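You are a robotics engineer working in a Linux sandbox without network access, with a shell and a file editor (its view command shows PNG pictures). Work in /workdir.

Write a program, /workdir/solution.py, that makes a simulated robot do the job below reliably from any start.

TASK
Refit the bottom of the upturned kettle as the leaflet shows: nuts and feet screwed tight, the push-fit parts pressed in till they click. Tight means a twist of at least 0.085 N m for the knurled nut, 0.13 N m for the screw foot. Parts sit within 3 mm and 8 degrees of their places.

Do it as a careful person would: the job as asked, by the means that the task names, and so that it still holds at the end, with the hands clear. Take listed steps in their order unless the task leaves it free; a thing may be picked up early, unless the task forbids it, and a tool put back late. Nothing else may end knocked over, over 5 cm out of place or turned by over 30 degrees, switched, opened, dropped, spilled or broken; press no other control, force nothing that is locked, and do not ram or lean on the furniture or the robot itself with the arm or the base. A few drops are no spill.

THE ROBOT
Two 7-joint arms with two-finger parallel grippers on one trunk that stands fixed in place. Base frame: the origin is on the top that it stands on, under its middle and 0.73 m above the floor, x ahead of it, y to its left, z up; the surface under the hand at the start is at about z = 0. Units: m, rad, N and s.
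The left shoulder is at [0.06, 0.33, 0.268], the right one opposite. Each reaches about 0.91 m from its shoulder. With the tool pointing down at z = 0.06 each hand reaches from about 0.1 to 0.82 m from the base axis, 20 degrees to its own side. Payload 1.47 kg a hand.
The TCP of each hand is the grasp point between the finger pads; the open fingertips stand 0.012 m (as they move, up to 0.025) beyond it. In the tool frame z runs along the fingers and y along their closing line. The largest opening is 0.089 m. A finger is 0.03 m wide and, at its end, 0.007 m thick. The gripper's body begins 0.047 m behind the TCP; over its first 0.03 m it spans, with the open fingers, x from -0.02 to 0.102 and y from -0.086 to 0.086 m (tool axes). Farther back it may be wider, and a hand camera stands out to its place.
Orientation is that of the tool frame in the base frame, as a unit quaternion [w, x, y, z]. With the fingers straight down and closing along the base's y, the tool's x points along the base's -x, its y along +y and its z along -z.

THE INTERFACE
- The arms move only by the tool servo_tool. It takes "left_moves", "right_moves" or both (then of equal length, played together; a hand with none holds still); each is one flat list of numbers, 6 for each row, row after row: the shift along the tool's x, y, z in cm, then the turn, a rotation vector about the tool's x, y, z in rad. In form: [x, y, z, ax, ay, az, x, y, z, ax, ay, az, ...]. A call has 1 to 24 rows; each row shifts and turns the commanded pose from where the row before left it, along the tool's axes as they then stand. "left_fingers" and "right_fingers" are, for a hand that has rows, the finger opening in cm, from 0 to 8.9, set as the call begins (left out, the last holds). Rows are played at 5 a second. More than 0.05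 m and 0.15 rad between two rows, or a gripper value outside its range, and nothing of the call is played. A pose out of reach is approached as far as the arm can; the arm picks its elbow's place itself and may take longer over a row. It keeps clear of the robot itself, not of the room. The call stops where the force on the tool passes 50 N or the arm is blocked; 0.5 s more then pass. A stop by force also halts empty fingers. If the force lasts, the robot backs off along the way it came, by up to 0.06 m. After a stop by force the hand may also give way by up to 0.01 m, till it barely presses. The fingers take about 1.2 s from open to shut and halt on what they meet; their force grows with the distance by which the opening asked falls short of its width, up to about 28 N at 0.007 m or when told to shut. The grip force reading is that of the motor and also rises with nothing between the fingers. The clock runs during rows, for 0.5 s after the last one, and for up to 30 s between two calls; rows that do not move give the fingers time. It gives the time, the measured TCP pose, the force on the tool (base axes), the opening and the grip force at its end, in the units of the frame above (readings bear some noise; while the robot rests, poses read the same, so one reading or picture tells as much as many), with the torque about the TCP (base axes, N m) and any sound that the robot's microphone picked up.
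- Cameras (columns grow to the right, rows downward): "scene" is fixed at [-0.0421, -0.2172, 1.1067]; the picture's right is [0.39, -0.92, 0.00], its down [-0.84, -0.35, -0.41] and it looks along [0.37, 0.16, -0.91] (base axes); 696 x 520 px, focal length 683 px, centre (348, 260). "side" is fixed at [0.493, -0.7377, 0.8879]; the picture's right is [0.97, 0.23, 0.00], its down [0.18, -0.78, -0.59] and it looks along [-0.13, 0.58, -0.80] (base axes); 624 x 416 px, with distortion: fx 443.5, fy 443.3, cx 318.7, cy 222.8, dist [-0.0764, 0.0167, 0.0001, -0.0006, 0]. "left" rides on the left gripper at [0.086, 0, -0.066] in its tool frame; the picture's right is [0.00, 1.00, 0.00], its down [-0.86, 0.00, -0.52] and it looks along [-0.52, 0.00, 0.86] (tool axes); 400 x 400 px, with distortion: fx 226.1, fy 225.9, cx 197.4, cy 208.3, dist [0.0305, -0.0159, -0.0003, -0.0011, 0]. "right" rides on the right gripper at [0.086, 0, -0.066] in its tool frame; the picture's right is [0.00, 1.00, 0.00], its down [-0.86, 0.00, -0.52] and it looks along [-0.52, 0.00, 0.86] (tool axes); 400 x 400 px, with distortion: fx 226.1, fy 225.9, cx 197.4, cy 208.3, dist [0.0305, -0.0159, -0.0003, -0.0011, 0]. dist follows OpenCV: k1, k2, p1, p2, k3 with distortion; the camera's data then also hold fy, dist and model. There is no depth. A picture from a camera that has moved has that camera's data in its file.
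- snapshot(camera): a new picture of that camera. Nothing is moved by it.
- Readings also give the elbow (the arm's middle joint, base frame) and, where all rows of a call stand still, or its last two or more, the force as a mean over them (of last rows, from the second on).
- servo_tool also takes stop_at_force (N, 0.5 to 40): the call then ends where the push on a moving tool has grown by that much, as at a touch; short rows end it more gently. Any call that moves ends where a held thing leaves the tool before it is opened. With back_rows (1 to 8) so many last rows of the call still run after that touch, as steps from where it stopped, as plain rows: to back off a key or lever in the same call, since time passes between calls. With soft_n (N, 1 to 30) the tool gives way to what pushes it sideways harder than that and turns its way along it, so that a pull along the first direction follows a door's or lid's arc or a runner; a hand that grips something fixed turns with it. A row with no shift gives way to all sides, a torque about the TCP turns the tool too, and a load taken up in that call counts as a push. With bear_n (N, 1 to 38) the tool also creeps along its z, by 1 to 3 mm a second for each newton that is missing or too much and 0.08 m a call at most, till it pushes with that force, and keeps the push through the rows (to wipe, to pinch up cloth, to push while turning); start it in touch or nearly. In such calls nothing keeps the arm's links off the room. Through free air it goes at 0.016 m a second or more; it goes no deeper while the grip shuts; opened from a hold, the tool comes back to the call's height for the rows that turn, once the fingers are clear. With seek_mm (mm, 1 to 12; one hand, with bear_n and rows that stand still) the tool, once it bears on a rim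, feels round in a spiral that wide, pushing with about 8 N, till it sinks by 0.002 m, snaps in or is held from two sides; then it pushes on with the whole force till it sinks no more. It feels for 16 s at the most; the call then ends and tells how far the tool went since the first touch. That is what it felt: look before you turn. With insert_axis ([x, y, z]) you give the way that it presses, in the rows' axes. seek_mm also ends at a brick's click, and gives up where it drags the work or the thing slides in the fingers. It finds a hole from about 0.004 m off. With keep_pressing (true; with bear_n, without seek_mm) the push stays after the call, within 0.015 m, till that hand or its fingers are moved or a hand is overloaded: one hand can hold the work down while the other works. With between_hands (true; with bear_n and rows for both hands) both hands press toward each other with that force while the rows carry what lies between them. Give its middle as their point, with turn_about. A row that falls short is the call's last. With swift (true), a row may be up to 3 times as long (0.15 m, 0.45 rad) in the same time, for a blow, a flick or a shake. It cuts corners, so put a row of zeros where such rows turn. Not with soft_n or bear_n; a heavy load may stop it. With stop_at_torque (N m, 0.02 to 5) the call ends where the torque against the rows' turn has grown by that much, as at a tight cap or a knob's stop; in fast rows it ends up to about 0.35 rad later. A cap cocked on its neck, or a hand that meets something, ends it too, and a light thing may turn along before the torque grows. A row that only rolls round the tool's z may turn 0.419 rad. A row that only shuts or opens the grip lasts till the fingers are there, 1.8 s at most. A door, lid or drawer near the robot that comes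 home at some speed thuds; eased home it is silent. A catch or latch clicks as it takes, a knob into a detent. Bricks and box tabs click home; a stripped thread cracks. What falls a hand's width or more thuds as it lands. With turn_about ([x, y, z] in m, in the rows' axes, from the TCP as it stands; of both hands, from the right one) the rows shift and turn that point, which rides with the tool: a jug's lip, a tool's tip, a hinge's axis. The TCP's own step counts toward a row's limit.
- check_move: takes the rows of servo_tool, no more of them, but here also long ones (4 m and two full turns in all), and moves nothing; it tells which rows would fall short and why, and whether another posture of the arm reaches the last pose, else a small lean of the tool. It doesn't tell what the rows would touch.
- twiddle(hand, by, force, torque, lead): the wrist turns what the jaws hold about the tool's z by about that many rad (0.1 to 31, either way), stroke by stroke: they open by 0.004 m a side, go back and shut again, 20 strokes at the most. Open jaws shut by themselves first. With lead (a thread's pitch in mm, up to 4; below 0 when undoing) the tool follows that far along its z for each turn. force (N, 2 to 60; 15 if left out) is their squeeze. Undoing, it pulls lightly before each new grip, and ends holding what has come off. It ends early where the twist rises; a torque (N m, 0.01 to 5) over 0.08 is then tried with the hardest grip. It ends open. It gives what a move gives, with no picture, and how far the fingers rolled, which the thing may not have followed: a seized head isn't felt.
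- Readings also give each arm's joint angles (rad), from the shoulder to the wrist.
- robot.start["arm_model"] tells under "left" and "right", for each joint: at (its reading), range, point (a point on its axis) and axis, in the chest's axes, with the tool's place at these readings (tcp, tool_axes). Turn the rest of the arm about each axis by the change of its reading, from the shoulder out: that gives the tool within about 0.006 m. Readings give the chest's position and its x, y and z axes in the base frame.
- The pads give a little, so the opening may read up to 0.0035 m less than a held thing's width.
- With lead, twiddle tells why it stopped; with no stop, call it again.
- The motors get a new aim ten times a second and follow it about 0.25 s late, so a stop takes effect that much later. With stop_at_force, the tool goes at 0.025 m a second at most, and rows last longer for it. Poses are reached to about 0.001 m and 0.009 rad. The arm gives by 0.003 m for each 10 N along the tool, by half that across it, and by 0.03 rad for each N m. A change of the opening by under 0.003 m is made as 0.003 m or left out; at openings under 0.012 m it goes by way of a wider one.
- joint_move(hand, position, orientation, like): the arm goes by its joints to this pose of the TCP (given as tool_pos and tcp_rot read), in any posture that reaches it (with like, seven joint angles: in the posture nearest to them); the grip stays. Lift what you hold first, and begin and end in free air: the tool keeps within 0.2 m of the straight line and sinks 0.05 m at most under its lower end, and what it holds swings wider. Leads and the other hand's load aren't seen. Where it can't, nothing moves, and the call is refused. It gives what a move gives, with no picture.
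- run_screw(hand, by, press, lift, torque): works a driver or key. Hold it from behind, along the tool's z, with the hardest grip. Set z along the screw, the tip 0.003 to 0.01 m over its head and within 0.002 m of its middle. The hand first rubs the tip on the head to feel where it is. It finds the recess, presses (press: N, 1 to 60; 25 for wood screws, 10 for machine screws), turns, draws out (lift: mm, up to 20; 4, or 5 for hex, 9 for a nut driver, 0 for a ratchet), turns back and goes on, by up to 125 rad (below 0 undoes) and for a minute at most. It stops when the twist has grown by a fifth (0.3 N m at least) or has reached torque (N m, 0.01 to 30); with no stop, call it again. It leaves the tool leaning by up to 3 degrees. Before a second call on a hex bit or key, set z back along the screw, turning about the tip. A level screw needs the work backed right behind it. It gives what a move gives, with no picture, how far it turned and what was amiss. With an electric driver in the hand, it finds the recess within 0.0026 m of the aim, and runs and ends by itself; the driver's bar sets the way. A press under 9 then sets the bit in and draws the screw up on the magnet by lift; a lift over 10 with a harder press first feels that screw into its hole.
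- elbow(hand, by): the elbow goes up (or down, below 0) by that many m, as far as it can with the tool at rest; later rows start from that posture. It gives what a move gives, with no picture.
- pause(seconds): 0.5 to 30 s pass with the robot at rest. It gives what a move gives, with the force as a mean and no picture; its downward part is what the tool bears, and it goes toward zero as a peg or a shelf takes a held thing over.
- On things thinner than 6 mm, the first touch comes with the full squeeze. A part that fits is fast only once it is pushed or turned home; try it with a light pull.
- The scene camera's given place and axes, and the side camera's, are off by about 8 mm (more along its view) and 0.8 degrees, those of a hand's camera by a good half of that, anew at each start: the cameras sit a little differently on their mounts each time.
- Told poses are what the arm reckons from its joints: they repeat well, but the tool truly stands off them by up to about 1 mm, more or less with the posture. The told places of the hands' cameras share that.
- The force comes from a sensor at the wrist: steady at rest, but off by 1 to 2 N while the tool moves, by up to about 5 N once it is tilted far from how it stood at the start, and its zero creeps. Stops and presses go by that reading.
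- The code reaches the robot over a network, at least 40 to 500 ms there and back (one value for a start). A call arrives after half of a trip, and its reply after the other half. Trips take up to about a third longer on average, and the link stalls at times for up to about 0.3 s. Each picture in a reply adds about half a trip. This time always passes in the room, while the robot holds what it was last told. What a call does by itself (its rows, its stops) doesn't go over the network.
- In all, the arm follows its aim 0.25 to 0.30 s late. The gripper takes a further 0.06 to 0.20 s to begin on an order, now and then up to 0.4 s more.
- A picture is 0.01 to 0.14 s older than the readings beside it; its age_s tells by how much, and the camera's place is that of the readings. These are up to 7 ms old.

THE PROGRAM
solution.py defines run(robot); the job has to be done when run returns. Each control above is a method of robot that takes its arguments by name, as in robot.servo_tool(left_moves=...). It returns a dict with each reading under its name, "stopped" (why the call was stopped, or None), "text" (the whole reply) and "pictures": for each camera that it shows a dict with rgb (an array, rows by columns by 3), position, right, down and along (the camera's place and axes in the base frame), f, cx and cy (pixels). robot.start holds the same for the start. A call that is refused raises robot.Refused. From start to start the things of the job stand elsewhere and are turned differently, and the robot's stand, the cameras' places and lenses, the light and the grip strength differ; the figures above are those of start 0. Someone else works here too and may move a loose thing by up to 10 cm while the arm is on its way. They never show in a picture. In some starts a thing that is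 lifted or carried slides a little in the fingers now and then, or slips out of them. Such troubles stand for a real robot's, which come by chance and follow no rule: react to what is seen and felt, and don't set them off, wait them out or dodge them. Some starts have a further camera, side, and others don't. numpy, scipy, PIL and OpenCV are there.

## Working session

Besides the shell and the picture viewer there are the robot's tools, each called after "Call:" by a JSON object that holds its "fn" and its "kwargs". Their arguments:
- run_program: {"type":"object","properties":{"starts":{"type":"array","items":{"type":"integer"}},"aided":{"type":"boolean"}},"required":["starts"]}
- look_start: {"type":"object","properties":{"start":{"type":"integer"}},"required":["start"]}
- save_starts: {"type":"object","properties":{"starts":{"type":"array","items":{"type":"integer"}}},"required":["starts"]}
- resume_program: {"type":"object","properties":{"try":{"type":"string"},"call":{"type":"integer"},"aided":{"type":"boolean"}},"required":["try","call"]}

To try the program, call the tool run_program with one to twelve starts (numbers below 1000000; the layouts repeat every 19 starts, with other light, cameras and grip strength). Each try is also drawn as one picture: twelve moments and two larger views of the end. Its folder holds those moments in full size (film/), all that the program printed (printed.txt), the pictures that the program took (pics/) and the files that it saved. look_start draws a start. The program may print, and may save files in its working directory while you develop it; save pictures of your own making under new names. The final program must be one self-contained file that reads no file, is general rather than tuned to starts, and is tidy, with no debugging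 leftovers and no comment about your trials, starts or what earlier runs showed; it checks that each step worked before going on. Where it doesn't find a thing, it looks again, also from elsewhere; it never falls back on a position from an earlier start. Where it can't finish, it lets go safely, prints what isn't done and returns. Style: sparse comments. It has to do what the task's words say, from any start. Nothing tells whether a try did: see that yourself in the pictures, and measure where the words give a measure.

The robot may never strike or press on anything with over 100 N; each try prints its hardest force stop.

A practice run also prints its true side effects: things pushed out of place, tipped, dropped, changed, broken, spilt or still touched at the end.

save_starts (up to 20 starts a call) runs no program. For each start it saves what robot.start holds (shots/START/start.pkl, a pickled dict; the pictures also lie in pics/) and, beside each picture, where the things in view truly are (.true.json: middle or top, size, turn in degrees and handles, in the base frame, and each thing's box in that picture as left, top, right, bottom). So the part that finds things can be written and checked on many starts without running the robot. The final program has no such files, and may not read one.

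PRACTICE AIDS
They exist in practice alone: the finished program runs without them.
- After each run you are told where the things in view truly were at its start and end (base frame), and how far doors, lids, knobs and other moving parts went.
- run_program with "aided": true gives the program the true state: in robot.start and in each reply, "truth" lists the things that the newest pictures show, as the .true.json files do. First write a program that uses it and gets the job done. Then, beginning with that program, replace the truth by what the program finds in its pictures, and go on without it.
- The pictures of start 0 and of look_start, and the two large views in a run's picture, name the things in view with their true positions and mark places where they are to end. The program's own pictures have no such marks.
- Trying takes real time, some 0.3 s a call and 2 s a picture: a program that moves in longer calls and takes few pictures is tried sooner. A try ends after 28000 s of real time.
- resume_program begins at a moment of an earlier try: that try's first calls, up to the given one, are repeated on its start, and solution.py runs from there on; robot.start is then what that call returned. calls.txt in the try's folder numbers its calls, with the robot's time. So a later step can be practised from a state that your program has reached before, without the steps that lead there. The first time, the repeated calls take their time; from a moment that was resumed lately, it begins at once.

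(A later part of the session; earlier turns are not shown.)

```bash
cd /workdir && cat dev/src/a_geo.py dev/src/b_arm.py
```

```text
"""Refits the bottom of the upturned kettle in the order of the leaflet.

Poses are 4x4 matrices in metres; shapes are written in millimetres.
"""
import itertools

import cv2
import numpy as np
from scipy import ndimage
from scipy.sparse import csgraph
from scipy.spatial.transform import Rotation

MM = 0.001
DEG = np.pi / 180
UP = np.array([0.0, 0.0, 1.0])


class Trouble(Exception):
    pass


# ---------------------------------------------------------------- geometry

def frame(place=(0, 0, 0), turn=(0, 0, 0)):
    T = np.eye(4)
    T[:3, :3] = cv2.Rodrigues(np.array(turn, float))[0]
    T[:3, 3] = place
    return T


def at(x=0.0, y=0.0, z=0.0, yaw=0.0):
    return frame((x, y, z), (0, 0, yaw))


def spin(x=0.0, y=0.0, z=0.0):
    return frame(turn=(x, y, z))


def inv(T):
    out = np.eye(4)
    out[:3, :3] = T[:3, :3].T
    out[:3, 3] = -T[:3, :3].T @ T[:3, 3]
    return out


def carry(T, points):
    return np.asarray(points) @ np.swapaxes(T[..., :3, :3], -1, -2) + (T[..., None, :3, 3] if T.ndim > 2 else T[:3, 3])


def moved(T, by):
    out = T.copy()
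    out[..., :3, 3] += by
    return out


def turn_of(T):
    return Rotation.from_matrix(T[:3, :3]).as_rotvec()


def heading(T, axis=0):
    return np.arctan2(T[1, axis], T[0, axis])


def wrap(angle, period=2 * np.pi):
    return (angle + period / 2) % period - period / 2


def size(v):
    return np.linalg.norm(v, axis=-1)


def apart(A, B):
    return size(A[:3, 3] - B[:3, 3])


DOWN = spin(y=np.pi)


def disc(d, z0, z1, x=0, y=0, cut=0):
    return x, y, d / 2, d / 2, d / 2, z0, z1, cut


def slab(a, b, z0, z1, x=0, y=0, r=0.3, cut=0):
    return x, y, a / 2, b / 2, r, z0, z1, cut


def shape(*prisms):
    """A body made of upright prisms with rounded corners; a cut takes away from those before it."""
    out = np.array(prisms, float)
    out[:, :7] *= MM
    return out


def depth(body, points):
    """Signed distance of points from a shape."""
    px, py, pz = points[..., 0], points[..., 1], points[..., 2]
    out = np.full(px.shape, 9.0)
    for x, y, hx, hy, r, z0, z1, cut in body:
        if hx == hy == r:
            side = np.hypot(px - x, py - y) - r
        else:
            a, b = np.abs(px - x) - hx + r, np.abs(py - y) - hy + r
            side = np.hypot(np.maximum(a, 0), np.maximum(b, 0)) + np.minimum(np.maximum(a, b), 0) - r
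        end = np.maximum(z0 - pz, pz - z1)
        d = np.hypot(np.maximum(side, 0), np.maximum(end, 0)) + np.minimum(np.maximum(side, end), 0)
        out = np.maximum(out, -d) if cut else np.minimum(out, d)
    return out


def bounds(body):
    return (np.r_[(body[:, :2] - body[:, 2:4]).min(0), body[:, 5].min()],
            np.r_[(body[:, :2] + body[:, 2:4]).max(0), body[:, 6].max()])


def clearance(solids, centres, radii, far=0.06):
    """Least gap between balls (poses x balls x 3) and solids [(pose, shape)], for each pose."""
    out = np.full(centres.shape[:2], far)
    radii = np.broadcast_to(radii, out.shape)
    for pose, body in solids:
        local = carry(inv(pose), centres)
        low, high = bounds(body)
        near = np.maximum(low - local, local - high).max(-1) - radii < far
        if near.any():
            out[near] = np.minimum(out[near], depth(body[body[:, 7] == 0], local[near]) - radii[near])
    return out.min(1)


# ---------------------------------------------------------------- the robot's body

CAMERA = np.array([0.086, 0.0, -0.066])
PAD = 15.5 * MM

# Balls round the links with the arm straight up: link, ahead, outward, up, radius.
LINKS = np.array([
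    (0, 0, 0, 20, 64), (0, 0, 0, 95, 56), (0, 0, 0, 165, 56), (1, 0, 0, 225, 56), (1, 0, 0, 272, 58),
    (2, 0, -80, 275, 58), (2, 0, -80, 365, 58), (2, 0, -20, 385, 55), (2, 0, 0, 450, 50),
    (3, 10, -10, 505, 52), (3, 52, -30, 561, 56),
    (4, 52, 55, 561, 54), (4, 5, 55, 605, 54), (4, -30, 55, 635, 54),
    (4, -25, 0, 650, 50), (4, -25, 0, 705, 48), (4, -25, 0, 755, 48),
    (5, -25, 45, 805, 40), (5, -25, 72, 855, 40), (5, -25, 72, 905, 46),
    (6, -25, 0, 903, 50), (6, -65, 0, 903, 50), (6, -101, 0, 880, 50), (6, -101, 0, 935, 48), (6, -101, 0, 985, 44)])


def fingertip(opening):
    """How far the fingertips stand beyond the TCP."""
    swing = 0.035465 - (0.0889 - opening) / 2
    return np.sqrt(0.055 ** 2 - swing ** 2) - 0.03004


def finger_balls(opening, fine=True):
    tip, gap = fingertip(opening) / MM, opening / 2 / MM
    if fine:
        rows = [(x, gap + y, tip - z, 1) for x in np.linspace(-14.5, 14.5, 7)
                for y, z in ((1, 1), (6, 1), (1, 6), (6, 6), (1, 12), (13, 12), (1, 19), (13, 19), (13, 27), (13, 36))]
    else:
        rows = [(x, gap + y, tip - z, r) for x in (-9, 9) for y, z, r in ((4, 6, 9), (7, 20, 11), (7, 36, 11))]
    return np.array([(x, s * y, z, r) for s in (-1, 1) for x, y, z, r in rows]) * MM


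def palm_balls(opening):
    gap = opening / 2 / MM
    rows = [(0, s * y, z, r) for s in (-1, 1) for y, z, r in ((gap + 12, -28, 19), (gap * 0.7 + 33, -46, 22), (gap * 0.8 + 30, -66, 22))]
    rows += [(x, y, z, 17) for x in (-17, 17) for y in (-34, 0, 34) for z in (-63, -95, -130)]
    rows += [(93, 0, -80, 20), (70, 0, -99, 12), (48, 0, -114, 12), (0, 0, -150, 45)]
    rows += [(-46, y, z, 15) for y in (-10, 10) for z in (-93, -108)]
    return np.array(rows) * MM


class Arm:
    def __init__(self, name, start):
        model = start["arm_model"][name]
        self.name = name
        self.side = 1 if name == "left" else -1
        chest = np.array(start["chest position"])
        self.zero = np.array(model["at"])
        self.low, self.high = np.array(model["range"]).T
        self.pivots = np.array(model["point"]) + chest
        self.axes = np.array(model["axis"]) / size(np.array(model["axis"]))[:, None]
        self.rest = at(*(np.array(model["tcp"]) + chest))
        self.rest[:3, :3] = Rotation.from_matrix(np.array(model["tool_axes"]).T).as_matrix()
        self.skews = np.array([np.cross(np.eye(3), axis) for axis in self.axes])
        self.base = self.pivots[0] * (1, 1, 0)
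        upright = self.chain(np.zeros((1, 7)))[0]
        self.balls = np.array([carry(inv(upright[link]), self.base + np.array([x, self.side * y, z]) * MM)
                               for link, x, y, z, _ in LINKS])
        self.radii = LINKS[:, 4] * MM
        self.lens = np.eye(4)
        self.load = np.zeros((0, 4))
        self.q = self.pose = self.opening = self.force = self.torque = self.parking = None

    def chain(self, Q):
        angle = (Q - self.zero)[..., None, None]
        steps = np.tile(np.eye(4), (len(Q), 7, 1, 1))
        R = np.eye(3) + np.sin(angle) * self.skews + (1 - np.cos(angle)) * (self.skews @ self.skews)
        steps[..., :3, :3] = R
        steps[..., :3, 3] = self.pivots - (R @ self.pivots[..., None])[..., 0]
        out = np.tile(np.eye(4), (len(Q), 8, 1, 1))
        for i in range(7):
            out[:, i + 1] = out[:, i] @ steps[:, i]
        return out

    def tool(self, Q):
        return self.chain(Q)[:, 7] @ self.rest

    def link_centres(self, chain):
        T = chain[:, LINKS[:, 0]]
        return (T[..., :3, :3] @ self.balls[..., None])[..., 0] + T[..., :3, 3]

    def solve(self, goals, seeds, rounds=14):
        """Joint angles for tool poses, keeping each seed's upper-arm twist; also which of them are good."""
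        Q = np.array(seeds, float)
        free = [0, 1, 3, 4, 5]
        for _ in range(rounds):
            chain = self.chain(Q)
            T = chain[:, 7] @ self.rest
            z = T[:, :3, 2]
            error = np.c_[goals[:, :3, 3] - T[:, :3, 3], 0.3 * (goals[:, :3, 2] - z)]
            joints = chain[:, free]
            axes = (joints[..., :3, :3] @ self.axes[free, :, None])[..., 0]
            pivots = (joints[..., :3, :3] @ self.pivots[free, :, None])[..., 0] + joints[..., :3, 3]
            J = np.concatenate([np.cross(axes, T[:, None, :3, 3] - pivots), 0.3 * np.cross(axes, z[:, None])], -1)
            step = np.linalg.solve(J @ J.transpose(0, 2, 1) + 2e-5 * np.eye(5), J @ error[..., None])[..., 0]
            Q[:, free] += step * np.minimum(1, 0.6 / (np.abs(step).max(1, keepdims=True) + 1e-9))
            Q[:, [0, 4]] = wrap(Q[:, [0, 4]])
            Q[:, :6] = np.clip(Q[:, :6], self.low[:6], self.high[:6])
        T = self.tool(Q)
        roll = np.arctan2((goals[:, :3, 0] * T[:, :3, 1]).sum(1), (goals[:, :3, 0] * T[:, :3, 0]).sum(1))
        Q[:, 6] = wrap(Q[:, 6] - self.side * roll)
        exact = (size(goals[:, :3, 3] - T[:, :3, 3]) < 0.5 * MM) & (size(goals[:, :3, 2] - T[:, :3, 2]) < 0.003)
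        return Q, exact & (self.slack(Q) > 0.04)

    def slack(self, Q):
        return np.minimum(Q - self.low, self.high - Q).min(-1)

    def seeds(self, goal):
        reach = goal[:3, 3] - 0.2 * goal[:3, 2] - self.base
        bearing = -self.side * np.arctan2(reach[1], reach[0])
        wrists = [(0, 1.0)] if goal[2, 2] < -0.95 else [(0, 1.0), (0, -0.7), (1.3, 0.9), (-1.3, 0.9)]
        return [(bearing - twist, -0.2, twist, 2.2, roll, bend, 0)
                for twist in (0, 0.35, 0.7, 1.1, -0.4, -0.9) for roll, bend in wrists]
```

```bash
cd /workdir && cat dev/src/c_move.py dev/src/d_parts.py
```

```text
# ---------------------------------------------------------------- moving

TABLE = (at(), shape(slab(4000, 4000, -100, 0)))
CAMERA_STAND = [
    (at(), shape(disc(104, 0, 48), disc(70, 0, 80), slab(170, 60, 72, 108, x=-2))),
    (frame((-0.005, 0, 0.09), (0, -17 * DEG, 0)), shape(slab(60, 50, 0, 900)))]
TRAVEL_GAP = 14 * MM


class Body:
    """The two arms, and what they have to keep clear of."""

    def __init__(self, robot):
        self.robot = robot
        self.arms = [Arm(name, robot.start) for name in ("left", "right")]
        self.room = list(CAMERA_STAND)
        self.random = np.random.default_rng(1)
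        self.read(robot.start)

    def read(self, reply):
        self.reply = reply
        for arm in self.arms:
            w, x, y, z = reply[arm.name + "_tcp_rot"]
            arm.pose = at(*reply[arm.name + "_tool_pos"])
            arm.pose[:3, :3] = Rotation.from_quat([x, y, z, w]).as_matrix()
            arm.q = np.array(reply[arm.name + "_joint angles"])
            arm.opening = float(np.clip(reply[arm.name + "_gripper_width"], 0, 0.0889))
            arm.force = np.array(reply[arm.name + "_ft_force"])
            arm.torque = np.array(reply[arm.name + "_torque"])

    def call(self, control, **arguments):
        self.read(getattr(self.robot, control)(**arguments))
        return self.reply

    def other(self, arm):
        return self.arms[arm is self.arms[0]]

    def solids(self, without=None):
        return self.room

    def gaps(self, arm, Q, opening=None, now=False):
        """Clearance of the links and of the hand with its load; the other arm is as now, or parked."""
        opening = arm.opening if opening is None else opening
        chain = arm.chain(Q)
        links = arm.link_centres(chain)
        balls = np.vstack([finger_balls(opening, fine=False), palm_balls(opening), arm.load])
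        hand = carry(chain[:, 7] @ arm.rest, balls[:, :3])
        solids = self.solids() + [TABLE]
        link_gap = clearance(solids, links[:, 5:], arm.radii[5:])
        hand_gap = clearance(solids, hand, balls[:, 3])

        other = self.other(arm)
        chain = other.chain(np.array([other.q if now or other.parking is None else other.parking]))
        theirs = np.vstack([other.link_centres(chain)[0], carry(chain[0, 7] @ other.rest, [(0, 0, -0.09), (0, 0, -0.03)])])
        their_radii = np.r_[other.radii, 0.115, 0.09]
        mine = np.concatenate([links, hand], 1)
        radii = np.r_[arm.radii, balls[:, 3]]
        across = size(mine[:, 5:, None] - theirs) - radii[5:, None] - their_radii
        own = size(mine[:, 18:, None] - mine[:, None, :8]) - radii[18:, None] - radii[:8]
        wrist = size(hand[:, :, None] - links[:, None, 14:20]) - balls[:, 3, None] - arm.radii[14:20]
        link_gap = np.minimum(link_gap, np.minimum(across.min((1, 2)) - 0.005, own.min((1, 2)) + 0.005))
        return np.minimum(link_gap, wrist.min((1, 2)) + 0.02), hand_gap

    def postures(self, arm, goals, opening=None, follow=None):
        """For each tool pose the best posture and its cost; follow holds poses to go on to from there."""
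        seeds = [arm.seeds(T) for T in goals]
        owner = np.repeat(np.arange(len(goals)), [len(s) for s in seeds])
        Q, good = arm.solve(np.array(goals)[owner], np.vstack(seeds))
        Q, owner = Q[good], owner[good]
        best, costs = np.zeros((len(goals), 7)), np.full(len(goals), np.inf)
        if not len(Q):
            return best, costs
        cost = self.strain(arm, Q, opening)
        for poses in follow or []:
            onward, good = arm.solve(np.array(poses)[owner], Q, 5)
            good &= np.abs(onward - Q).max(1) < 0.7
            cost = np.where(good, np.maximum(cost, self.strain(arm, onward, opening)), np.inf)
        cost = cost + 0.12 * size((Q - arm.q) * (1, 1, 1, 1, 1, 1, 0.5))
        for i in np.argsort(-cost):
            best[owner[i]], costs[owner[i]] = Q[i], cost[i]
        return best, costs

    def strain(self, arm, Q, opening):
        gap = self.gaps(arm, Q, opening)[0]
        cost = (0.15 * Q[:, 2] ** 2 + 0.12 * Q[:, 4] ** 2 + 60 * np.maximum(0.05 - gap, 0)
                + 8 * np.maximum(0.35 - arm.slack(Q), 0) + 3 * np.maximum(0.8 - Q[:, 3], 0)
                + 4 * np.maximum(0.35 - np.abs(Q[:, 5]), 0))
        return np.where(gap > 0.016, cost, np.inf)

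    def route(self, arm, goal):
        """Postures to pass on the way to a goal posture: the shortest way through a small road map."""
        ends = np.array([arm.q, goal])
        poses, seeds = [], []
        for q, T in zip(ends, arm.tool(ends)):
            aside = self.random.normal(0, 0.02, (4, 3))
            for step in [UP * rise for rise in (0.04, 0.1, 0.18, 0.27)] + [*(aside + UP * 0.06), -0.04 * T[:3, 2], -0.1 * T[:3, 2]]:
                poses.append(moved(T, step))
                seeds.append(q)
        for share in np.linspace(0, 1, 36):
            q = arm.q + (goal - arm.q) * share + self.random.normal(0, 0.25, 7)
            bearing, reach = -arm.side * self.random.uniform(-0.2, 1.3), self.random.uniform(0.28, 0.5)
            place = arm.base + (reach * np.cos(bearing), reach * np.sin(bearing), self.random.uniform(0.28, 0.42))
            poses.append(at(*place) @ DOWN)
            seeds.append((-arm.side * bearing - q[2], -0.3, q[2], 2.2, 0, 1.2, 0))
        Q, good = arm.solve(np.array(poses), seeds)
        Q[-36:, 6] = np.linspace(arm.q[6], goal[6], 36)
        Q = Q[good]
        nodes = np.vstack([ends, Q[np.minimum(*self.gaps(arm, Q, now=True)) > TRAVEL_GAP]])
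        length = np.abs(nodes[:, None] - nodes).max(-1) + 0.3 * size(nodes[:, None] - nodes) + 0.7
        checked = set()
        while True:
            total, before = csgraph.dijkstra(length, indices=0, return_predecessors=True)
            if not np.isfinite(total[1]):
                raise Trouble("no free way for the %s arm" % arm.name)
            way = [1]
            while way[0]:
                way.insert(0, before[way[0]])
            for leg in zip(way, way[1:]):
                if leg not in checked and not self.passable(arm, *nodes[list(leg)]):
                    length[leg] = np.inf
                    break
                checked.add(leg)
            else:
                return nodes[way[1:]]

    def passable(self, arm, q0, q1):
        share = np.linspace(0, 1, int(np.abs((q1 - q0) * (1, 1, 1, 1, 0.6, 0.6, 0.3)).max() / 0.035) + 4)[:, None]
        Q = q0 + (q1 - q0) * share
        path = arm.tool(Q)[:, :3, 3]
        if size(path - path[0] - (path[-1] - path[0]) * share).max() > 0.15 or path[:, 2].min() < min(path[[0, -1], 2]) - 0.035:
            return False
        gap = np.minimum(*self.gaps(arm, Q, now=True))
        from_ends = np.minimum(gap[0] + 0.15 * size(path - path[0]), gap[-1] + 0.15 * size(path - path[-1]))
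        return bool((gap > np.minimum(TRAVEL_GAP + 0.006, from_ends - 0.003)).all())

    def travel(self, arm, goal, posture=None):
        if posture is None:
            (posture,), (cost,) = self.postures(arm, [goal])
            if not np.isfinite(cost):
                raise Trouble("out of reach of the %s arm" % arm.name)
        for attempt in range(4):
            try:
                way = self.route(arm, posture)
                for q, T in zip(way, [*arm.tool(way)[:-1], goal]):
                    x, y, z, w = Rotation.from_matrix(T[:3, :3]).as_quat().tolist()
                    reply = self.call("joint_move", hand=arm.name, position=T[:3, 3].tolist(), orientation=[w, x, y, z], like=q.tolist())
                    if reply["stopped"]:
                        raise Trouble(reply["stopped"])
                    if np.abs(arm.q - q).max() > 0.15:
                        break
                if apart(arm.pose, goal) < 0.005:
                    return
            except self.robot.Refused as refusal:
                print("refused:", refusal)
        raise Trouble("the %s arm did not get there" % arm.name)

    def slide(self, arm, goal, opening=None, step=0.02, turn=0.12, rest=0, **options):
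        """A straight move of the tool from where it is."""
        change = inv(arm.pose) @ goal
        twist = turn_of(change)
        count = int(np.clip(np.ceil(max(size(change[:3, 3]) / step, size(twist) / turn)), 1, 24 - rest))
        rows = [np.r_[100 * change[:3, 3] / count @ spin(*twist * i / count)[:3, :3], twist / count] for i in range(count)]
        return self.play(arm, rows + [np.zeros(6)] * rest, opening, **options)

    def play(self, arm, rows, opening=None, **options):
        options[arm.name + "_moves"] = np.ravel(rows).astype(float).tolist()
        if opening is not None:
            options[arm.name + "_fingers"] = float(np.clip(100 * opening, 0, 8.9))
        return self.call("servo_tool", **options)

    def fingers(self, arm, opening):
        return self.play(arm, np.zeros(6), opening)

    def settle(self, arm, goal):
        for _ in range(3):
            if apart(arm.pose, goal) < 0.45 * MM and size(turn_of(inv(arm.pose) @ goal)) < 0.012:
                break
            self.slide(arm, goal, rest=1)

    def plan_parking(self):
        Q = np.array([(inward, -0.45, 0, 1.35, 0, 2.2, 0) for inward in (0, 0.15, 0.3, 0.5)])
        for arm in self.arms:
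            arm.parking = Q[np.argmax(np.minimum(np.minimum(*self.gaps(arm, Q)), 0.04))]

    def park(self, arm):
        if np.abs(arm.q - arm.parking)[:6].max() > 0.2:
            q = np.r_[arm.parking[:6], np.clip(arm.q[6], -1.5, 1.5)]
            self.travel(arm, arm.tool(q[None])[0], q)


# ---------------------------------------------------------------- the things of the job

def ring_of_posts(d, z0, z1, cut=0):
    return [disc(d, z0, z1, 61 * np.cos(a), 61 * np.sin(a), cut) for a in np.radians([60, 180, 300])]


KETTLE_TOP = 0.1547

# The kettle's frame lies in the middle of its plate, x towards the handle.
KETTLE = shape(
    disc(143.5, -12, -1.7), disc(132, -1.7, 0),
    slab(15.4, 11.6, 0, 5, -30, 15, 3), slab(11, 7, 0, 5.1, -30, 15, 1, cut=1),
    slab(15.4, 11.6, 0, 5, -30, -15, 3), slab(11, 7, 0, 5.1, -30, -15, 1, cut=1),
    slab(21.2, 15.6, 0, 6, 56, 0, 3), slab(17.5, 11.2, 0, 6.1, 56, 0, 1, cut=1),
    disc(13.5, 0, 6, 31, 21), disc(9.2, 0, 6.1, 31, 21, cut=1), disc(21.8, 0, 2.8), disc(18.5, 0, 2.9, cut=1),
    disc(5.2, 0, 12.7, 31, -21), disc(4, 0, 23.5, 0, 35), disc(4, 0, 23.5, 0, -35),
    *ring_of_posts(10, 0, 31.5), *ring_of_posts(4.8, 31.5, 43.2))
HEATER = shape(*[disc(8, 0, 6.5, 48 * np.cos(a), 48 * np.sin(a)) for a in np.radians(np.arange(22, 340, 7))])
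KETTLE_BULK = shape(disc(144, -155, -12), slab(48, 24, -140, 0, x=88),
                    slab(208, 172, -155, -143, x=17), slab(45, 70, -155, -75, x=95))
HOLDER = shape(slab(160, 40, 0, 9.5, r=1),
               slab(17.4, 13.4, 9.5, 16, -53, 0, 3), slab(13, 9, 9.5, 16.1, -53, 0, 1, cut=1),
               slab(17.4, 13.4, 9.5, 16, 2, 0, 3), slab(13, 9, 9.5, 16.1, 2, 0, 1, cut=1),
               disc(15.2, 9.5, 16, 57), disc(11, 9.5, 16.1, 57, cut=1))
LINK = shape(slab(10, 6, 0, 8, r=1), slab(14, 12, 8, 23, r=1))
BODIES = {
    "ceramic spacer": shape(disc(12, 0, 14), disc(4.6, -1, 15, cut=1)),
    "thermal cut-out": shape(disc(17, 0, 3), disc(17.6, 3, 13)),
    "blue link": LINK, "red link": LINK,
    "steam pipe": shape(disc(12, 0, 26), disc(7, -1, 27, cut=1)),
    "pilot light": shape(disc(8, 0, 8), disc(12, 8, 22)),
    "kettle control": shape(slab(28, 86, 0, 3.7, r=7.3), disc(21, 3.7, 29), disc(4.6, -1, 4, 0, 35, cut=1), disc(4.6, -1, 4, 0, -35, cut=1)),
    "knurled nut": shape(disc(14, 0, 10.6), disc(4.7, -1, 12, cut=1)),
    "coupler seal": shape(disc(31, 0, 10.7), disc(22, -1, 12, cut=1)),
    "switch arm": shape(slab(51, 10, 10, 19, -10.5), slab(21, 10, 0, 19, 25.5), slab(16, 9, 0, 10, -8), slab(6, 6, 19, 25, 26)),
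    "bottom cover": shape(disc(146.6, 0, 35), disc(35.6, 35, 44), disc(24, 20, 45, cut=1), disc(10, 30, 36, 33, -28, cut=1), *ring_of_posts(5.6, 30, 36, cut=1)),
    "screw foot": shape(disc(18.6, 0, 12), disc(16.8, 12, 14.6)),
    "switch paddle": shape(disc(20, 0, 8), slab(19.6, 19.6, 8, 11.7, r=1.5)),
    "vent cap": shape(disc(9, 0, 5), disc(16, 5, 13.5)),
}
```

```bash
cd /workdir && cat dev/src/e_see.py; cat dev/x_common.py dev/x_phys.py dev/x3.py
```

```text
# ---------------------------------------------------------------- matching shapes to pictures

def hand_solids(arm):
    gap, tip = arm.opening / 2 / MM, fingertip(arm.opening) / MM
    prisms = []
    for s in (-1, 1):
        prisms += [slab(31, 7.5, tip - 14, tip, 0, s * (gap + 3.8)), slab(32, 15, tip - 42, tip - 11, 0, s * (gap + 7.6)),
                   slab(36, 34, -50, tip - 32, 0, s * (gap + 19)), slab(40, 50, -75, -25, 0, s * (gap + 25))]
    return [(arm.pose, shape(*prisms))]


class View:
    """A picture with its camera; lens corrects the told place of the camera."""

    def __init__(self, picture, lens=np.eye(4), screens=()):
        self.told = at(*picture["position"])
        self.told[:3, :3] = Rotation.from_matrix(np.array([picture["right"], picture["down"], picture["along"]]).T).as_matrix()
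        self.pose = self.told @ lens
        self.focus = np.array([picture["f"], picture.get("fy", picture["f"])])
        self.centre = np.array([picture["cx"], picture["cy"]])
        self.dist = np.array(picture.get("dist", np.zeros(5)), float)
        self.screens = list(screens)
        self.rgb = picture["rgb"].astype(np.float32)
        self.limits = np.array(self.rgb.shape[1::-1])
        self.soft = cv2.GaussianBlur(np.sqrt(self.rgb + 12) * 20, (0, 0), 0.7)
        self.slopes = np.dstack([cv2.Sobel(self.soft, cv2.CV_32F, 1 - k, k, scale=1 / 8) for k in (0, 1)])

    def pixels(self, local):
        z = np.maximum(local[..., 2], 1e-3)
        x, y = local[..., 0] / z, local[..., 1] / z
        k1, k2, p1, p2, k3 = self.dist
        r = np.minimum(x * x + y * y, 2.0)
        g = 1 + r * (k1 + r * (k2 + r * k3))
        return np.stack([x * g + 2 * p1 * x * y + p2 * (r + 2 * x * x), y * g + p1 * (r + 2 * y * y) + 2 * p2 * x * y], -1) * self.focus + self.centre

    def project(self, points):
        return self.pixels(carry(inv(self.pose), points))

    def holds(self, pixels, border=4):
        return ((pixels > border) & (pixels < self.limits - 1 - border)).all(-1)

    def rays(self, pixels):
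        K = np.array([[self.focus[0], 0, self.centre[0]], [0, self.focus[1], self.centre[1]], [0, 0, 1]])
        flat = cv2.undistortPoints(np.array(pixels, float).reshape(-1, 1, 2), K, self.dist)[:, 0]
        rays = np.c_[flat, np.ones(len(flat))] @ self.pose[:3, :3].T
        return rays / size(rays)[:, None]

    def on_level(self, pixels, z):
        rays = self.rays(pixels)
        return self.pose[:3, 3] + rays * (z - self.pose[2, 3]) / np.minimum(rays[:, 2:], -0.05)

    def sees(self, points, solids=()):
        eye = self.pose[:3, 3]
        seen = self.holds(self.project(points))
        for pose, body in [*self.screens, *solids]:
            back = inv(pose)
            seen[seen] = ~blocked(body, carry(back, points[seen]), carry(back, eye))
        return seen


def blocked(body, points, eye):
    """Whether a shape stands between points and the eye."""
    way = eye - points
    way /= size(way)[:, None]
    low, high = bounds(body)
    with np.errstate(divide="ignore", invalid="ignore"):
        a, b = (low - points) / way, (high - points) / way
    t, end = np.maximum(np.minimum(a, b).max(1), 0.7 * MM), np.maximum(a, b).min(1)
    hit = np.zeros(len(points), bool)
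    for _ in range(40):
        live = np.flatnonzero((t < end) & ~hit)
        if not len(live):
            break
        d = depth(body, points[live] + way[live] * t[live, None])
        hit[live] = d < -0.05 * MM
        t[live] += np.maximum(d, 0.7 * MM)
    return hit


def sample(image, pixels, how=cv2.INTER_LINEAR):
    flat = pixels.reshape(-1, 2).astype(np.float32)
    count = len(flat)
    grid = np.resize(flat, (count // 1000 + 1, min(count + 1, 1000), 2)) if count else np.zeros((1, 1, 2), np.float32)
    out = cv2.remap(image, grid, None, how, borderMode=cv2.BORDER_REPLICATE)
    return out.reshape((-1,) + image.shape[2:])[:count].reshape(pixels.shape[:-1] + image.shape[2:])


def outline(prism, spacing):
    x, y, hx, hy, r = prism[:5]
    points, normals = [], []
    for i, corner in enumerate(np.array([(1, 1), (-1, 1), (-1, -1), (1, -1)]) * (hx - r, hy - r)):
        count = max(int(round(r * np.pi / 2 / spacing)), 3 if hx == hy == r else 0)
        angle = (i + (np.arange(count) + 0.5) / max(count, 1)) * np.pi / 2
        out = np.c_[np.cos(angle), np.sin(angle)]
        side = np.round([np.cos((i + 1) * np.pi / 2), np.sin((i + 1) * np.pi / 2)])
        run = corner * (2 * np.abs(side) - 2)
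        count = int(np.ceil(size(run) / spacing))
        points += [corner + out * r, corner + side * r + run * ((np.arange(count) + 0.5) / max(count, 1))[:, None]]
        normals += [out, np.tile(side, (count, 1))]
    return np.vstack(points) + (x, y), np.vstack(normals)


def edges(body, eye, spacing):
    """Points and directions of the rims and flanks of a shape that show from the eye."""
    points, along = [], []
    for prism in body:
        x, y, hx, hy, r, z0, z1, cut = prism
        step = spacing * (1 + min(hx, hy) / 0.04)
        rim, out = outline(prism, step)
        for z in {z0, z1, *([h for h in body[body[:, 7] == 0, 5:7].ravel() if z0 < h < z1] if cut else [])}:
            points.append(np.c_[rim, np.full(len(rim), z)])
            along.append(np.c_[-out[:, 1], out[:, 0], np.zeros(len(rim))])
        corners = np.array([(x + a * (hx - r), y + b * (hy - r)) for a in (-1, 1) for b in (-1, 1)]) - eye[:2]
        if cut or size(corners).min() <= r:
            continue
        middle = np.arctan2(y - eye[1], x - eye[0])
        angle, half = wrap(np.arctan2(corners[:, 1], corners[:, 0]) - middle), np.arcsin(r / size(corners))
        heights = np.arange(z0 + step / 2, z1, step)
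        for s in (-1, 1):
            j = np.argmax(s * angle + half)
            a = middle + angle[j] + s * half[j]
            flank = eye[:2] + size(corners[j]) * np.cos(half[j]) * np.array([np.cos(a), np.sin(a)])
            points.append(np.c_[np.tile(flank, (len(heights), 1)), heights])
            along.append(np.tile(UP, (len(heights), 1)))
    points, along = np.vstack(points), np.vstack(along)
    keep = np.abs(depth(body, points)) < 0.06 * MM
    keep[keep] = ~blocked(body, points[keep], eye)
    return points[keep], along[keep]


def shown_edges(view, body, pose, others=()):
    eye = carry(inv(pose), view.pose[:3, 3])
    points, along = edges(body, eye, 2.2 * size(eye) / view.focus[0])
    seen = view.sees(carry(pose, points), others)
    return points[seen], along[seen]


def across(view, pose, points, along):
    """Pixels of edge points and the directions across the edges there."""
    pixels = view.project(carry(pose, points))
    run = view.project(carry(pose, points + along * 1e-4)) - pixels
    return pixels, run[..., ::-1] * (1, -1) / (size(run)[..., None] + 1e-9)


def edge_scores(view, poses, points, along):
    """How well the edges of a shape show in the picture, from 0 to 1, for each pose."""
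    if not len(points):
        return np.zeros(len(poses))
    pixels, normals = across(view, poses, points, along)
    slopes = np.stack([sample(view.slopes[..., k:k + 3], pixels) for k in (0, 3)], -1)
    strong = size((slopes * normals[..., None, :]).sum(-1))
    wrong = size((slopes * normals[..., None, ::-1] * (1, -1)).sum(-1))
    net = np.maximum(strong - wrong, 0) * view.holds(pixels)
    return (net / (net + 8)).mean(-1)


def nearest_edges(view, pixels, normals, reach):
    steps = np.arange(-reach - 1, reach + 1.01, 0.5)
    line = pixels[:, None] + normals[:, None] * steps[:, None]
    side = normals[:, None, ::-1] * (1, -1)
    profile = sum(sample(view.soft, line + k * side, cv2.INTER_CUBIC) for k in (-1, 0, 1)) / 3
    slope, steps = size(profile[:, 2:] - profile[:, :-2]), steps[1:-1]
    peaks = slope[:, 1:-1] * ((slope[:, 1:-1] >= slope[:, 2:]) & (slope[:, 1:-1] >= slope[:, :-2]))
    i, j = np.arange(len(pixels)), (peaks * np.exp(-1.4 * (steps[1:-1] / reach) ** 2)).argmax(1) + 1
    a, b, c = slope[i, j - 1], slope[i, j], slope[i, j + 1]
    offset = steps[j] + 0.25 * np.clip((a - c) / np.minimum(a - 2 * b + c, -1e-6), -1, 1)
    return offset, np.clip((peaks[i, j - 1] - 2.5) / 18, 0, 1)


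def nudged(pose, step):
    """Shifts a pose and turns it about its own origin, both along the base's axes."""
    out = spin(*step[3:]) @ pose
    out[:3, 3] = pose[:3, 3] + step[:3]
    return out


FLAT = np.array([(1, 0, 0, 0, 0, 0), (0, 1, 0, 0, 0, 0), (0, 0, 0, 0, 0, 1)], float)


def refine(views, body, pose, freedom=FLAT, others=(), reaches=(3, 2, 1.5, 1.5), lens=None):
    """Fits a pose to the edges in pictures. Returns it, the share of edges that agree, and the lens if one is fitted too."""
    scale = np.where(size(freedom[:, :3]) > 0.5, 1e-4, 1e-4 / size(np.subtract(*bounds(body))) * 2)
    agree = 0.0
    for count, reach in enumerate(reaches):
        if count % 2 == 0:
            shown = [shown_edges(view, body, pose, others) for view in views]
        rows, errors, weights = [], [], []
        for view, (points, along) in zip(views, shown):
            pixels, normals = across(view, pose, points, along)
            offset, weight = nearest_edges(view, pixels, normals, reach)
            tried = [inv(view.pose) @ nudged(pose, step) for step in freedom * scale[:, None]]
            if lens is not None:
                tried += [inv(view.pose @ frame(step[:3], step[3:])) @ pose for step in LENS_STEPS]
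            rows.append(((view.pixels(carry(np.array(tried), points)) - pixels) * normals).sum(-1).T)
            errors.append(offset)
            weights.append(weight)
        J, error, weight = np.vstack(rows), np.concatenate(errors), np.concatenate(weights)
        if len(error) < 8:
            return pose, 0.0, lens
        step = np.zeros(J.shape[1])
        for width in (reach / 2, reach / 3, 0.5, 0.4):
            left = error - J @ step
            w = weight / (1 + (left / width) ** 2)
            step = np.linalg.solve(J.T @ (J * w[:, None]) + 2e-3 * np.eye(len(step)), J.T @ (w * error))
        agree = np.mean((np.abs(error - J @ step) < 0.8) * np.minimum(3 * weight, 1))
        pose = nudged(pose, (step[:len(scale)] * scale) @ freedom)
        if lens is not None:
            change = step[len(scale):] @ LENS_STEPS
            lens = lens @ frame(change[:3], change[3:])
            for view in views:
                view.pose = view.told @ lens
    return pose, agree, lens


LENS_STEPS = np.diag([1e-4] * 3 + [5e-4] * 3)


def search(views, body, pose, steps, others=()):
    """The best of the poses that lie these steps away."""
    poses = np.tile(pose, (len(steps), 1, 1))
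    poses[:, :3, :3] = Rotation.from_rotvec(steps[:, 3:]).as_matrix() @ pose[:3, :3]
    poses[:, :3, 3] += steps[:, :3]
    scores = sum(edge_scores(view, poses, *shown_edges(view, body, pose, others)) for view in views)
    return poses[scores.argmax()]


def grid(freedom, *spans):
    """All steps of (extent, spacing) along each freedom."""
    ranges = [np.arange(-round(extent / step), round(extent / step) + 1) * step for extent, step in spans]
    return np.array(list(itertools.product(*ranges))) @ freedom[:len(spans)]

import pickle, time
KET = at(0.40485, -0.12038, 0.1547, -np.pi / 2)
def room0(b, cover=True):
    b.room += [(at(0, 0.505 + 0.5), shape(slab(4000, 1000, 0, 2000))), (at(0.785 + 0.5), shape(slab(1000, 4000, 0, 2000)))]
    L = at(0.5755, 0.167, 0, 0.035)
    b.room += [(L @ spin(y=29 * DEG), shape(slab(60, 430, 0, 305, x=28))), (L, shape(slab(130, 430, 0, 120, x=130)))]
    posts = [disc(10, 0, 44, 61 * np.cos(a), 61 * np.sin(a)) for a in np.radians([60, 180, 300])]
    b.ket = [(KET, shape(disc(144, -155, 0), slab(60, 24, -140, 2, x=85), slab(210, 175, -155, -143, x=17), slab(45, 70, -155, -75, x=95), *posts))]
    b.room += b.ket
    b.room += [(at(0.279, 0.127), shape(slab(42, 168, 0, 14)))]
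    if cover: b.room += [(at(0.434, -0.388), shape(disc(148, 0, 45)))]
def shot(b, arm, name, wait=True, cam=None):
    if wait: b.call('pause', seconds=0.5)
    cam = cam or arm.name
    p = b.robot.snapshot(camera=cam)['pictures'][cam]
    d = dict(p); d['state'] = {k: v for k, v in b.reply.items() if k not in ('pictures', 'text')}
    pickle.dump(d, open(name + '.pkl', 'wb')); cv2.imwrite(name + '.png', p['rgb'][:, :, ::-1])
    return p
def eye_pose(target, dist, yaw, pitch):
    """camera looks at target from dist; pitch 0 = straight down, 31 deg = tool vertical"""
    T = at(*target, yaw) @ spin(y=31.2 * DEG - pitch) @ DOWN
    axis = T[:3, :3] @ np.array([-0.5176, 0, 0.8556])
    return moved(T, -axis * dist - T[:3, :3] @ CAMERA)
def log(b, arm, tag=''):
    r = b.reply
    print(tag, r['time_s'], arm.name[0], (arm.pose[:3, 3] * 1000).round(1), 'w', round(r[arm.name + '_gripper_width'] * 1000, 1), 'g', r[arm.name + '_gripper_force'], 'F', arm.force, 'M', arm.torque, '|', r['stopped'], '|', {k: v for k, v in r.items() if not k.startswith(('left_', 'right_', 'chest', 'time', 'text', 'pictures', 'stopped', 'truth'))})

WHERE = {'ceramic spacer': [at(.23, .23), at(.296, -.007)], 'thermal cut-out': [at(.3413, .0335)], 'steam pipe': [at(.4003, .0357)],
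         'kettle control': [at(.5048, .1357, 0, -36 * DEG)], 'knurled nut': [at(.2293, .1729), at(.601, -.087)], 'coupler seal': [at(.18, -.408)],
         'bottom cover': [at(.4338, -.3885, 0, 106.4 * DEG)], 'screw foot': [at(.2567, -.1209), at(.442, .061), at(.546, -.153)],
         'switch paddle': [at(.1396, .1338, 0, 155.5 * DEG)], 'vent cap': [at(.2846, -.0683)]}
HOLD = at(.2794, .1232, 0, 87.9 * DEG)
def hand(w):
    return np.vstack([finger_balls(w), palm_balls(w) + (0, 0, 0, .004)])
class X(Body):
    def __init__(s, robot):
        super().__init__(robot); room0(s, cover=False); s.things = {}; s.n = 0; s.plan_parking()
        s.fine = [(KET, KETTLE), (KET, HEATER), (KET, KETTLE_BULK), (HOLD, HOLDER)]
    def solids(s): return s.room + list(s.things.values())
    def close(s, skip): return [o for o in s.room if o is not s.ket[0]] + s.fine + [v for k, v in s.things.items() if k != skip]
    def truth(s, name, near):
        t = [t for t in s.robot.snapshot(camera='scene').get('truth', []) if t['name'] == name]
        return min(t, key=lambda t: size(np.array(t['centre'][:2]) - near[:2, 3])) if t else None
    def choose(s, arms, goals, w, skip, rise, back=None):
        out = []
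        B = hand(w); G = np.array(goals)
        gap = np.min([clearance(s.close(skip), carry(moved(G, UP * rise * k), B[:, :3]), B[:, 3]) for k in (0, .25, .5, 1)], 0)
        H = moved(G, UP * rise)
        for arm in arms:
            Q, cost = s.postures(arm, H, w, [G])
            cost = cost + 400 * np.maximum(0.006 - gap, 0) + np.where(gap < 0, np.inf, 0) + np.where(s.gaps(arm, Q, w)[1] < .008, np.inf, 0)
            j = cost.argmin(); out.append((cost[j], arm, G[j], H[j], Q[j], gap[j]))
        c, arm, G, H, Q, gap = min(out, key=lambda o: o[0]); print('choose', arm.name, round(c, 2), 'gap', round(gap * 1000, 1))
        if not np.isfinite(c): raise Trouble('no grasp')
        return arm, G, H, Q
    def pick(s, key, width, tipz, yaws, arms=None):
        name = key[0]; P = s.things[key][0]; w = width + 0.012
        for k in range(3):
            arm, G, H, Q = s.choose(arms or s.arms, [P @ at(z=tipz + fingertip(width), yaw=y) @ DOWN for y in yaws], w, key, 0.045)
            s.park(s.other(arm)); s.fingers(arm, w); s.travel(arm, H, Q); s.n += 1
            shot(s, arm, f'p{s.n}_look'); t = s.truth(name, P)
            if t is None or size(np.array(t['centre'][:2]) - P[:2, 3]) < .003 or name == 'vent cap' or size(np.array(t['centre'][:2]) - P[:2, 3]) > .11: break
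            print('MOVED', t); P = at(*t['centre'][:2], P[2, 3], t['yaw'] * DEG); s.things[key] = (P, s.things[key][1])
        s.slide(arm, moved(G, UP * .006)); s.slide(arm, G, rest=1); s.settle(arm, G); log(s, arm, 'at'); print(' err', ((arm.pose - G)[:3, 3] * 1000).round(2))
        s.fingers(arm, 0); log(s, arm, 'grip'); grip = inv(arm.pose) @ P
        shot(s, arm, f'p{s.n}_grip'); s.slide(arm, H); log(s, arm, 'lift'); shot(s, arm, f'p{s.n}_lift')
        body = s.things.pop(key)[1]; lo, hi = bounds(body); arm.load = np.r_[carry(grip, (lo + hi) / 2), size(hi - lo) / 2][None]
        if size(hi - lo) > .06: arm.load = np.array([np.r_[carry(grip, (x, y, .012)), .016] for x in (lo[0] + .01, 0, hi[0] - .01) for y in (lo[1] + .01, 0, hi[1] - .01)])
        return arm, grip, body
    def bring(s, arm, grip, seat, yaws, entry, off=(0, 0, 0)):
        arm, G, H, Q = s.choose([arm], [seat @ at(yaw=y) @ inv(grip) for y in yaws], arm.opening + 0.007, None, max(entry + .012, .062 - (seat[2, 3] - KET[2, 3])))
        s.travel(arm, H, Q); shot(s, arm, f'p{s.n}_high')
        H2 = moved(G, UP * (entry + .008) + off); s.slide(arm, H2, rest=1); s.settle(arm, H2); log(s, arm, 'hover'); shot(s, arm, f'p{s.n}_hover')
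        return moved(G, off), H
    def h(s, arm, G, tag):
        log(s, arm, f'{tag} d={((arm.pose - G)[:3, 3] * 1000).round(1)}')
    def leave(s, arm, H, key, seat, body):
        s.fingers(arm, arm.opening + .008); s.slide(arm, H); arm.load = np.zeros((0, 4)); s.things[key] = (seat, body); shot(s, arm, f'p{s.n}_done')
        print('TRUE', s.truth(key[0], seat), 'seat', seat[:3, 3].round(4))
    def stock(s):
        for name, L in WHERE.items():
            for i, P in enumerate(L): s.things[name, i] = (P, BODIES[name])
        s.things['switch arm', 0] = (at(.394, .155, .005, -126 * DEG) @ spin(x=np.pi / 2) @ at(z=-.0125), BODIES['switch arm'])
        s.things['red link', 0] = (at(.4587, .261, .006, 5 * DEG) @ spin(x=np.pi / 2) @ at(z=-.0115), LINK)
        s.things['blue link', 0] = (at(.329, .298, .006, 57 * DEG) @ spin(x=np.pi / 2) @ at(z=-.0115), LINK)
        s.things['pilot light', 0] = (at(.111, -.1032, .006, 267 * DEG) @ spin(x=np.pi / 2) @ at(z=-.012), BODIES['pilot light'])
ROUND = np.arange(24) * 15 * DEG
Z6 = np.zeros(6)
LENS = {'left': frame((.00296, .00074, -.00101), np.radians([-.18, -.29, -.19])), 'right': frame((-.00032, -.00621, .00397), np.radians([.27, .11, .81]))}
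def look(b, arm, name):
    return View(shot(b, arm, name), LENS[arm.name], hand_solids(arm))
def kettle(b, arm, name, others=()):
    v = look(b, arm, name)
    P = search([v], KETTLE, KET, grid(FLAT, (.004, .001), (.004, .001), (.03, .015)), others)
    P, a, _ = refine([v], KETTLE, P, others=others); print('kettle', (P[:3, 3] * 1000).round(1), round(heading(P) / DEG, 1), round(a, 2))
    return P
def heard(b):
    return [l for l in b.reply['text'].split('\n') if not l.startswith(('left', 'right', 'chest', 'time_s', 'stopped'))]
def press(b, arm, G, top, step=6, n=14):
    inward = (arm.base - arm.pose[:3, 3]) * (1, 1, 0); inward /= size(inward)
    for k in range(n):
        F = arm.force - b.bias
        if F[2] > top - 1.5: break
        more = min(step, top - F[2])
        d = -UP * more * 0.3 * MM + inward * more * 0.06 * MM + F * (1, 1, 0) * 0.12 * MM
        b.play(arm, [np.r_[100 * d @ arm.pose[:3, :3], 0, 0, 0]]); b.h(arm, G, 'press'); h = heard(b)
        if h: print('   HEARD', h)

def run(robot):
    b = X(robot); arm = b.arms[0]; b.bias = arm.force
    K = kettle(b, arm, 'k0'); seat = K @ at(.031, -.021)
    G = arm.pose.copy(); G[:2, 3] = seat[:2, 3] + (0, 0); G[2, 3] = .1547 + .0368
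    H = moved(G, UP * .02); b.settle(arm, H); b.h(arm, G, 'hover')
    b.slide(arm, moved(G, -UP * .003), step=.004, stop_at_force=4); b.h(arm, G, 'down')
    press(b, arm, G, 38)
    print(b.truth('steam pipe', seat))
    b.slide(arm, moved(arm.pose, UP * .009)); b.h(arm, G, 'ease')
    b.fingers(arm, .02); b.slide(arm, moved(G, UP * .04)); kettle(b, arm, 'k1'); print(b.truth('steam pipe', seat))
```

```bash
cd /workdir && ls runs/009_start0 runs/009_start0/film; tail -25 runs/009_start0/calls.txt | cut -c1-300; grep -ril click runs/*/*.txt; sed -n 3p runs/009_start0/printed.txt; cat dev/lab.py dev/mont.py dev/b.sh dev/build.sh dev/pr.sh dev/fake.py; ls /workdir
```

```text
runs/009_start0:
calls.txt
film
film.png
k0.pkl
k0.png
k1.pkl
k1.png
pics
printed.txt
solution.py

runs/009_start0/film:
00_0s.png
01_17s.png
02_28s.png
03_46s.png
04_57s.png
05_78s.png
06_89s.png
07_105s.png
08_118s.png
09_139s.png
10_155s.png
11_168s.png
133 147.5 s servo_tool
134 148.6 s servo_tool
135 149.6 s servo_tool
136 151.2 s servo_tool
137 152.2 s servo_tool
138 153.0 s servo_tool
139 153.8 s servo_tool
140 154.7 s servo_tool
141 155.5 s servo_tool
142 156.3 s servo_tool
143 157.1 s servo_tool
144 157.9 s servo_tool
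145 158.8 s servo_tool
146 159.6 s servo_tool
147 160.4 s servo_tool
148 161.2 s servo_tool
149 162.1 s servo_tool
150 162.9 s servo_tool
151 163.0 s snapshot
152 163.9 s servo_tool
153 165.3 s servo_tool
154 166.5 s servo_tool
155 167.6 s pause
156 167.8 s snapshot
157 168.1 s snapshot
down d=[-0.2  0.6  8.9] 151.2 l [ 384.  -149.7  200.4] w 11.8 g 28.1 F [-0.6  0.6 -1.6] M [ 0.06 -0.07 -0.01] | stopped in row 5 (left hand): the force on the tool changed by as much as was asked; the commanded pose now lies on the row's line, as far along as the tool got | {"left joints allow a turn about the tool's z of": [1.571, -4.887]}
import os;os.environ.setdefault('OMP_NUM_THREADS','1');os.environ.setdefault('OPENBLAS_NUM_THREADS','1')
import glob,pickle,time,sys,json
for _f in sorted(glob.glob('/workdir/dev/src/*.py')): exec(compile(open(_f).read(),_f,'exec'))
sys.path.insert(0,'/workdir/dev')
from mont import mont
def load(f): return pickle.load(open(f,'rb'))
CAL0=dict(zip(('left','right'),load('/workdir/dev/cal0.pkl')))
class Snap: pass
def state(p):
    st=p['state'];h=min(('left','right'),key=lambda h:size(np.array(st[h+'_tool_pos'])-p['position']));a=Snap();w,x,y,z=st[h+'_tcp_rot']
    a.name=h;a.pose=at(*st[h+'_tool_pos']);a.pose[:3,:3]=Rotation.from_quat([x,y,z,w]).as_matrix();a.opening=min(st[h+'_gripper_width'],.0889);return a
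def view0(f,cal=CAL0):
    p=load(f);a=state(p);v=View(p,cal[a.name],hand_solids(a));v.arm=a;return v
def draw(v,items,zoom=3,crop=None,centre=None):
    im=cv2.resize(np.uint8(v.rgb[:,:,::-1]),None,fx=zoom,fy=zoom,interpolation=cv2.INTER_CUBIC);allp=[]
    for k,(pose,body) in enumerate(items):
        uv=v.project(carry(pose,shown_edges(v,body,pose,[o for j,o in enumerate(items) if j!=k])[0]));allp.append(uv)
        for u in uv: cv2.circle(im,tuple(int(a*16) for a in (u+.5)*zoom-.5),13,[(0,255,0),(0,255,255),(255,0,255)][k%3],-1,cv2.LINE_AA,4)
    if crop:
        if centre is None: centre=(allp[0].min(0)+allp[0].max(0))/2 if len(allp[0]) else (200,200)
        c=np.clip(centre,crop/2,400-crop/2).astype(int)-crop//2; im=im[c[1]*zoom:(c[1]+crop)*zoom,c[0]*zoom:(c[0]+crop)*zoom]
    return im
KET=at(0.40485,-0.12038,0.1547,-np.pi/2)
def show(T): return f'{(T[:3,3]*1000).round(2)} yaw {heading(T)/DEG:.2f}'
import cv2,numpy as np,sys
def mont(files,cols=4,size=450,crop=None,gamma=0.75,out='/tmp/a.png'):
    L=[]
    for f in files:
        a=cv2.imread(f) if isinstance(f,str) else f
        if crop: a=a[crop[1]:crop[3],crop[0]:crop[2]]
        a=(255*(a/255.)**gamma).astype(np.uint8)
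        a=cv2.resize(a,(size,int(size*a.shape[0]/a.shape[1])),interpolation=cv2.INTER_CUBIC)
        if isinstance(f,str): cv2.putText(a,f.split('/')[-1][:-4],(4,14),0,0.5,(0,255,0),1)
        L.append(a)
    while len(L)%cols: L.append(np.zeros_like(L[0]))
    cv2.imwrite(out,np.vstack([np.hstack(L[i:i+cols]) for i in range(0,len(L),cols)]))
if __name__=='__main__':
    import argparse
    p=argparse.ArgumentParser();p.add_argument('f',nargs='+');p.add_argument('-c',type=int,default=4);p.add_argument('-s',type=int,default=450);p.add_argument('-k',type=str);p.add_argument('-g',type=float,default=0.75);p.add_argument('-o',default='/tmp/a.png')
    a=p.parse_args();mont(a.f,a.c,a.s,eval(a.k) if a.k else None,a.g,a.o)
#!/bin/bash
cd /workdir/dev; ./build.sh src/a_geo.py src/b_arm.py src/c_move.py src/d_parts.py src/e_see.py x_common.py x_phys.py "$@"
#!/bin/bash
# build.sh [extra files...] : concatenates the sources into solution.py
cd /workdir/dev
cat "$@" > /workdir/solution.py
python3 -m py_compile /workdir/solution.py && rm -rf /workdir/__pycache__; wc -l /workdir/solution.py
#!/bin/bash
# prints the log of the newest run
d=$(ls -dt /workdir/runs/*/ | head -1); echo $d; grep -vE "^(left_|right_|chest|time_s|left joints|right joints)" $d/printed.txt | sed 's/| {.*//' | cut -c1-${1:-170}
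"""Kinematic stand-in for the robot: checks the planning without the simulator."""
import pickle,numpy as np,sys,time
from scipy.spatial.transform import Rotation
class Fake:
    class Refused(Exception): pass
    def __init__(s,S,start):
        s.S=S;s.start=pickle.load(open(f'/workdir/shots/{start}/start.pkl','rb'));s.st=dict(s.start);s.arms={h:S['Arm'](h,s.start) for h in('left','right')};s.n=0
    def put(s,h,q):
        T=s.arms[h].tool(np.array([q]))[0];x,y,z,w=Rotation.from_matrix(T[:3,:3]).as_quat()
        s.st.update({h+'_joint angles':list(q),h+'_tool_pos':list(T[:3,3]),h+'_tcp_rot':[w,x,y,z]});s.st['time_s']+=2;s.n+=1;return dict(s.st)
    def joint_move(s,hand,position,orientation,like): return s.put(hand,like)
    def pause(s,seconds): return dict(s.st)
    def snapshot(s,camera): return s.start
    def twiddle(s,**k): return dict(s.st)
    def servo_tool(s,**k):
        for h in('left','right'):
            if h+'_moves' in k:
                a=s.arms[h];q=np.array([s.st[h+'_joint angles']]);T=a.tool(q)[0]
                for r in np.reshape(k[h+'_moves'],(-1,6)): T=T@s.S['frame'](r[:3]/100,r[3:]);q=a.solve(T[None],q)[0]
                s.put(h,q[0])
                if h+'_fingers' in k: s.st[h+'_gripper_width']=k[h+'_fingers']/100
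        return dict(s.st)
if __name__=='__main__':
    import os;os.makedirs('/tmp/fake',exist_ok=True);os.chdir('/tmp/fake')
    S={};exec(open('/workdir/solution.py').read(),S);f=Fake(S,0);t=time.time();S['run'](f);print(f.n,'moves',time.time()-t)
dev
pics
runs
shots
solution.py
start0
```

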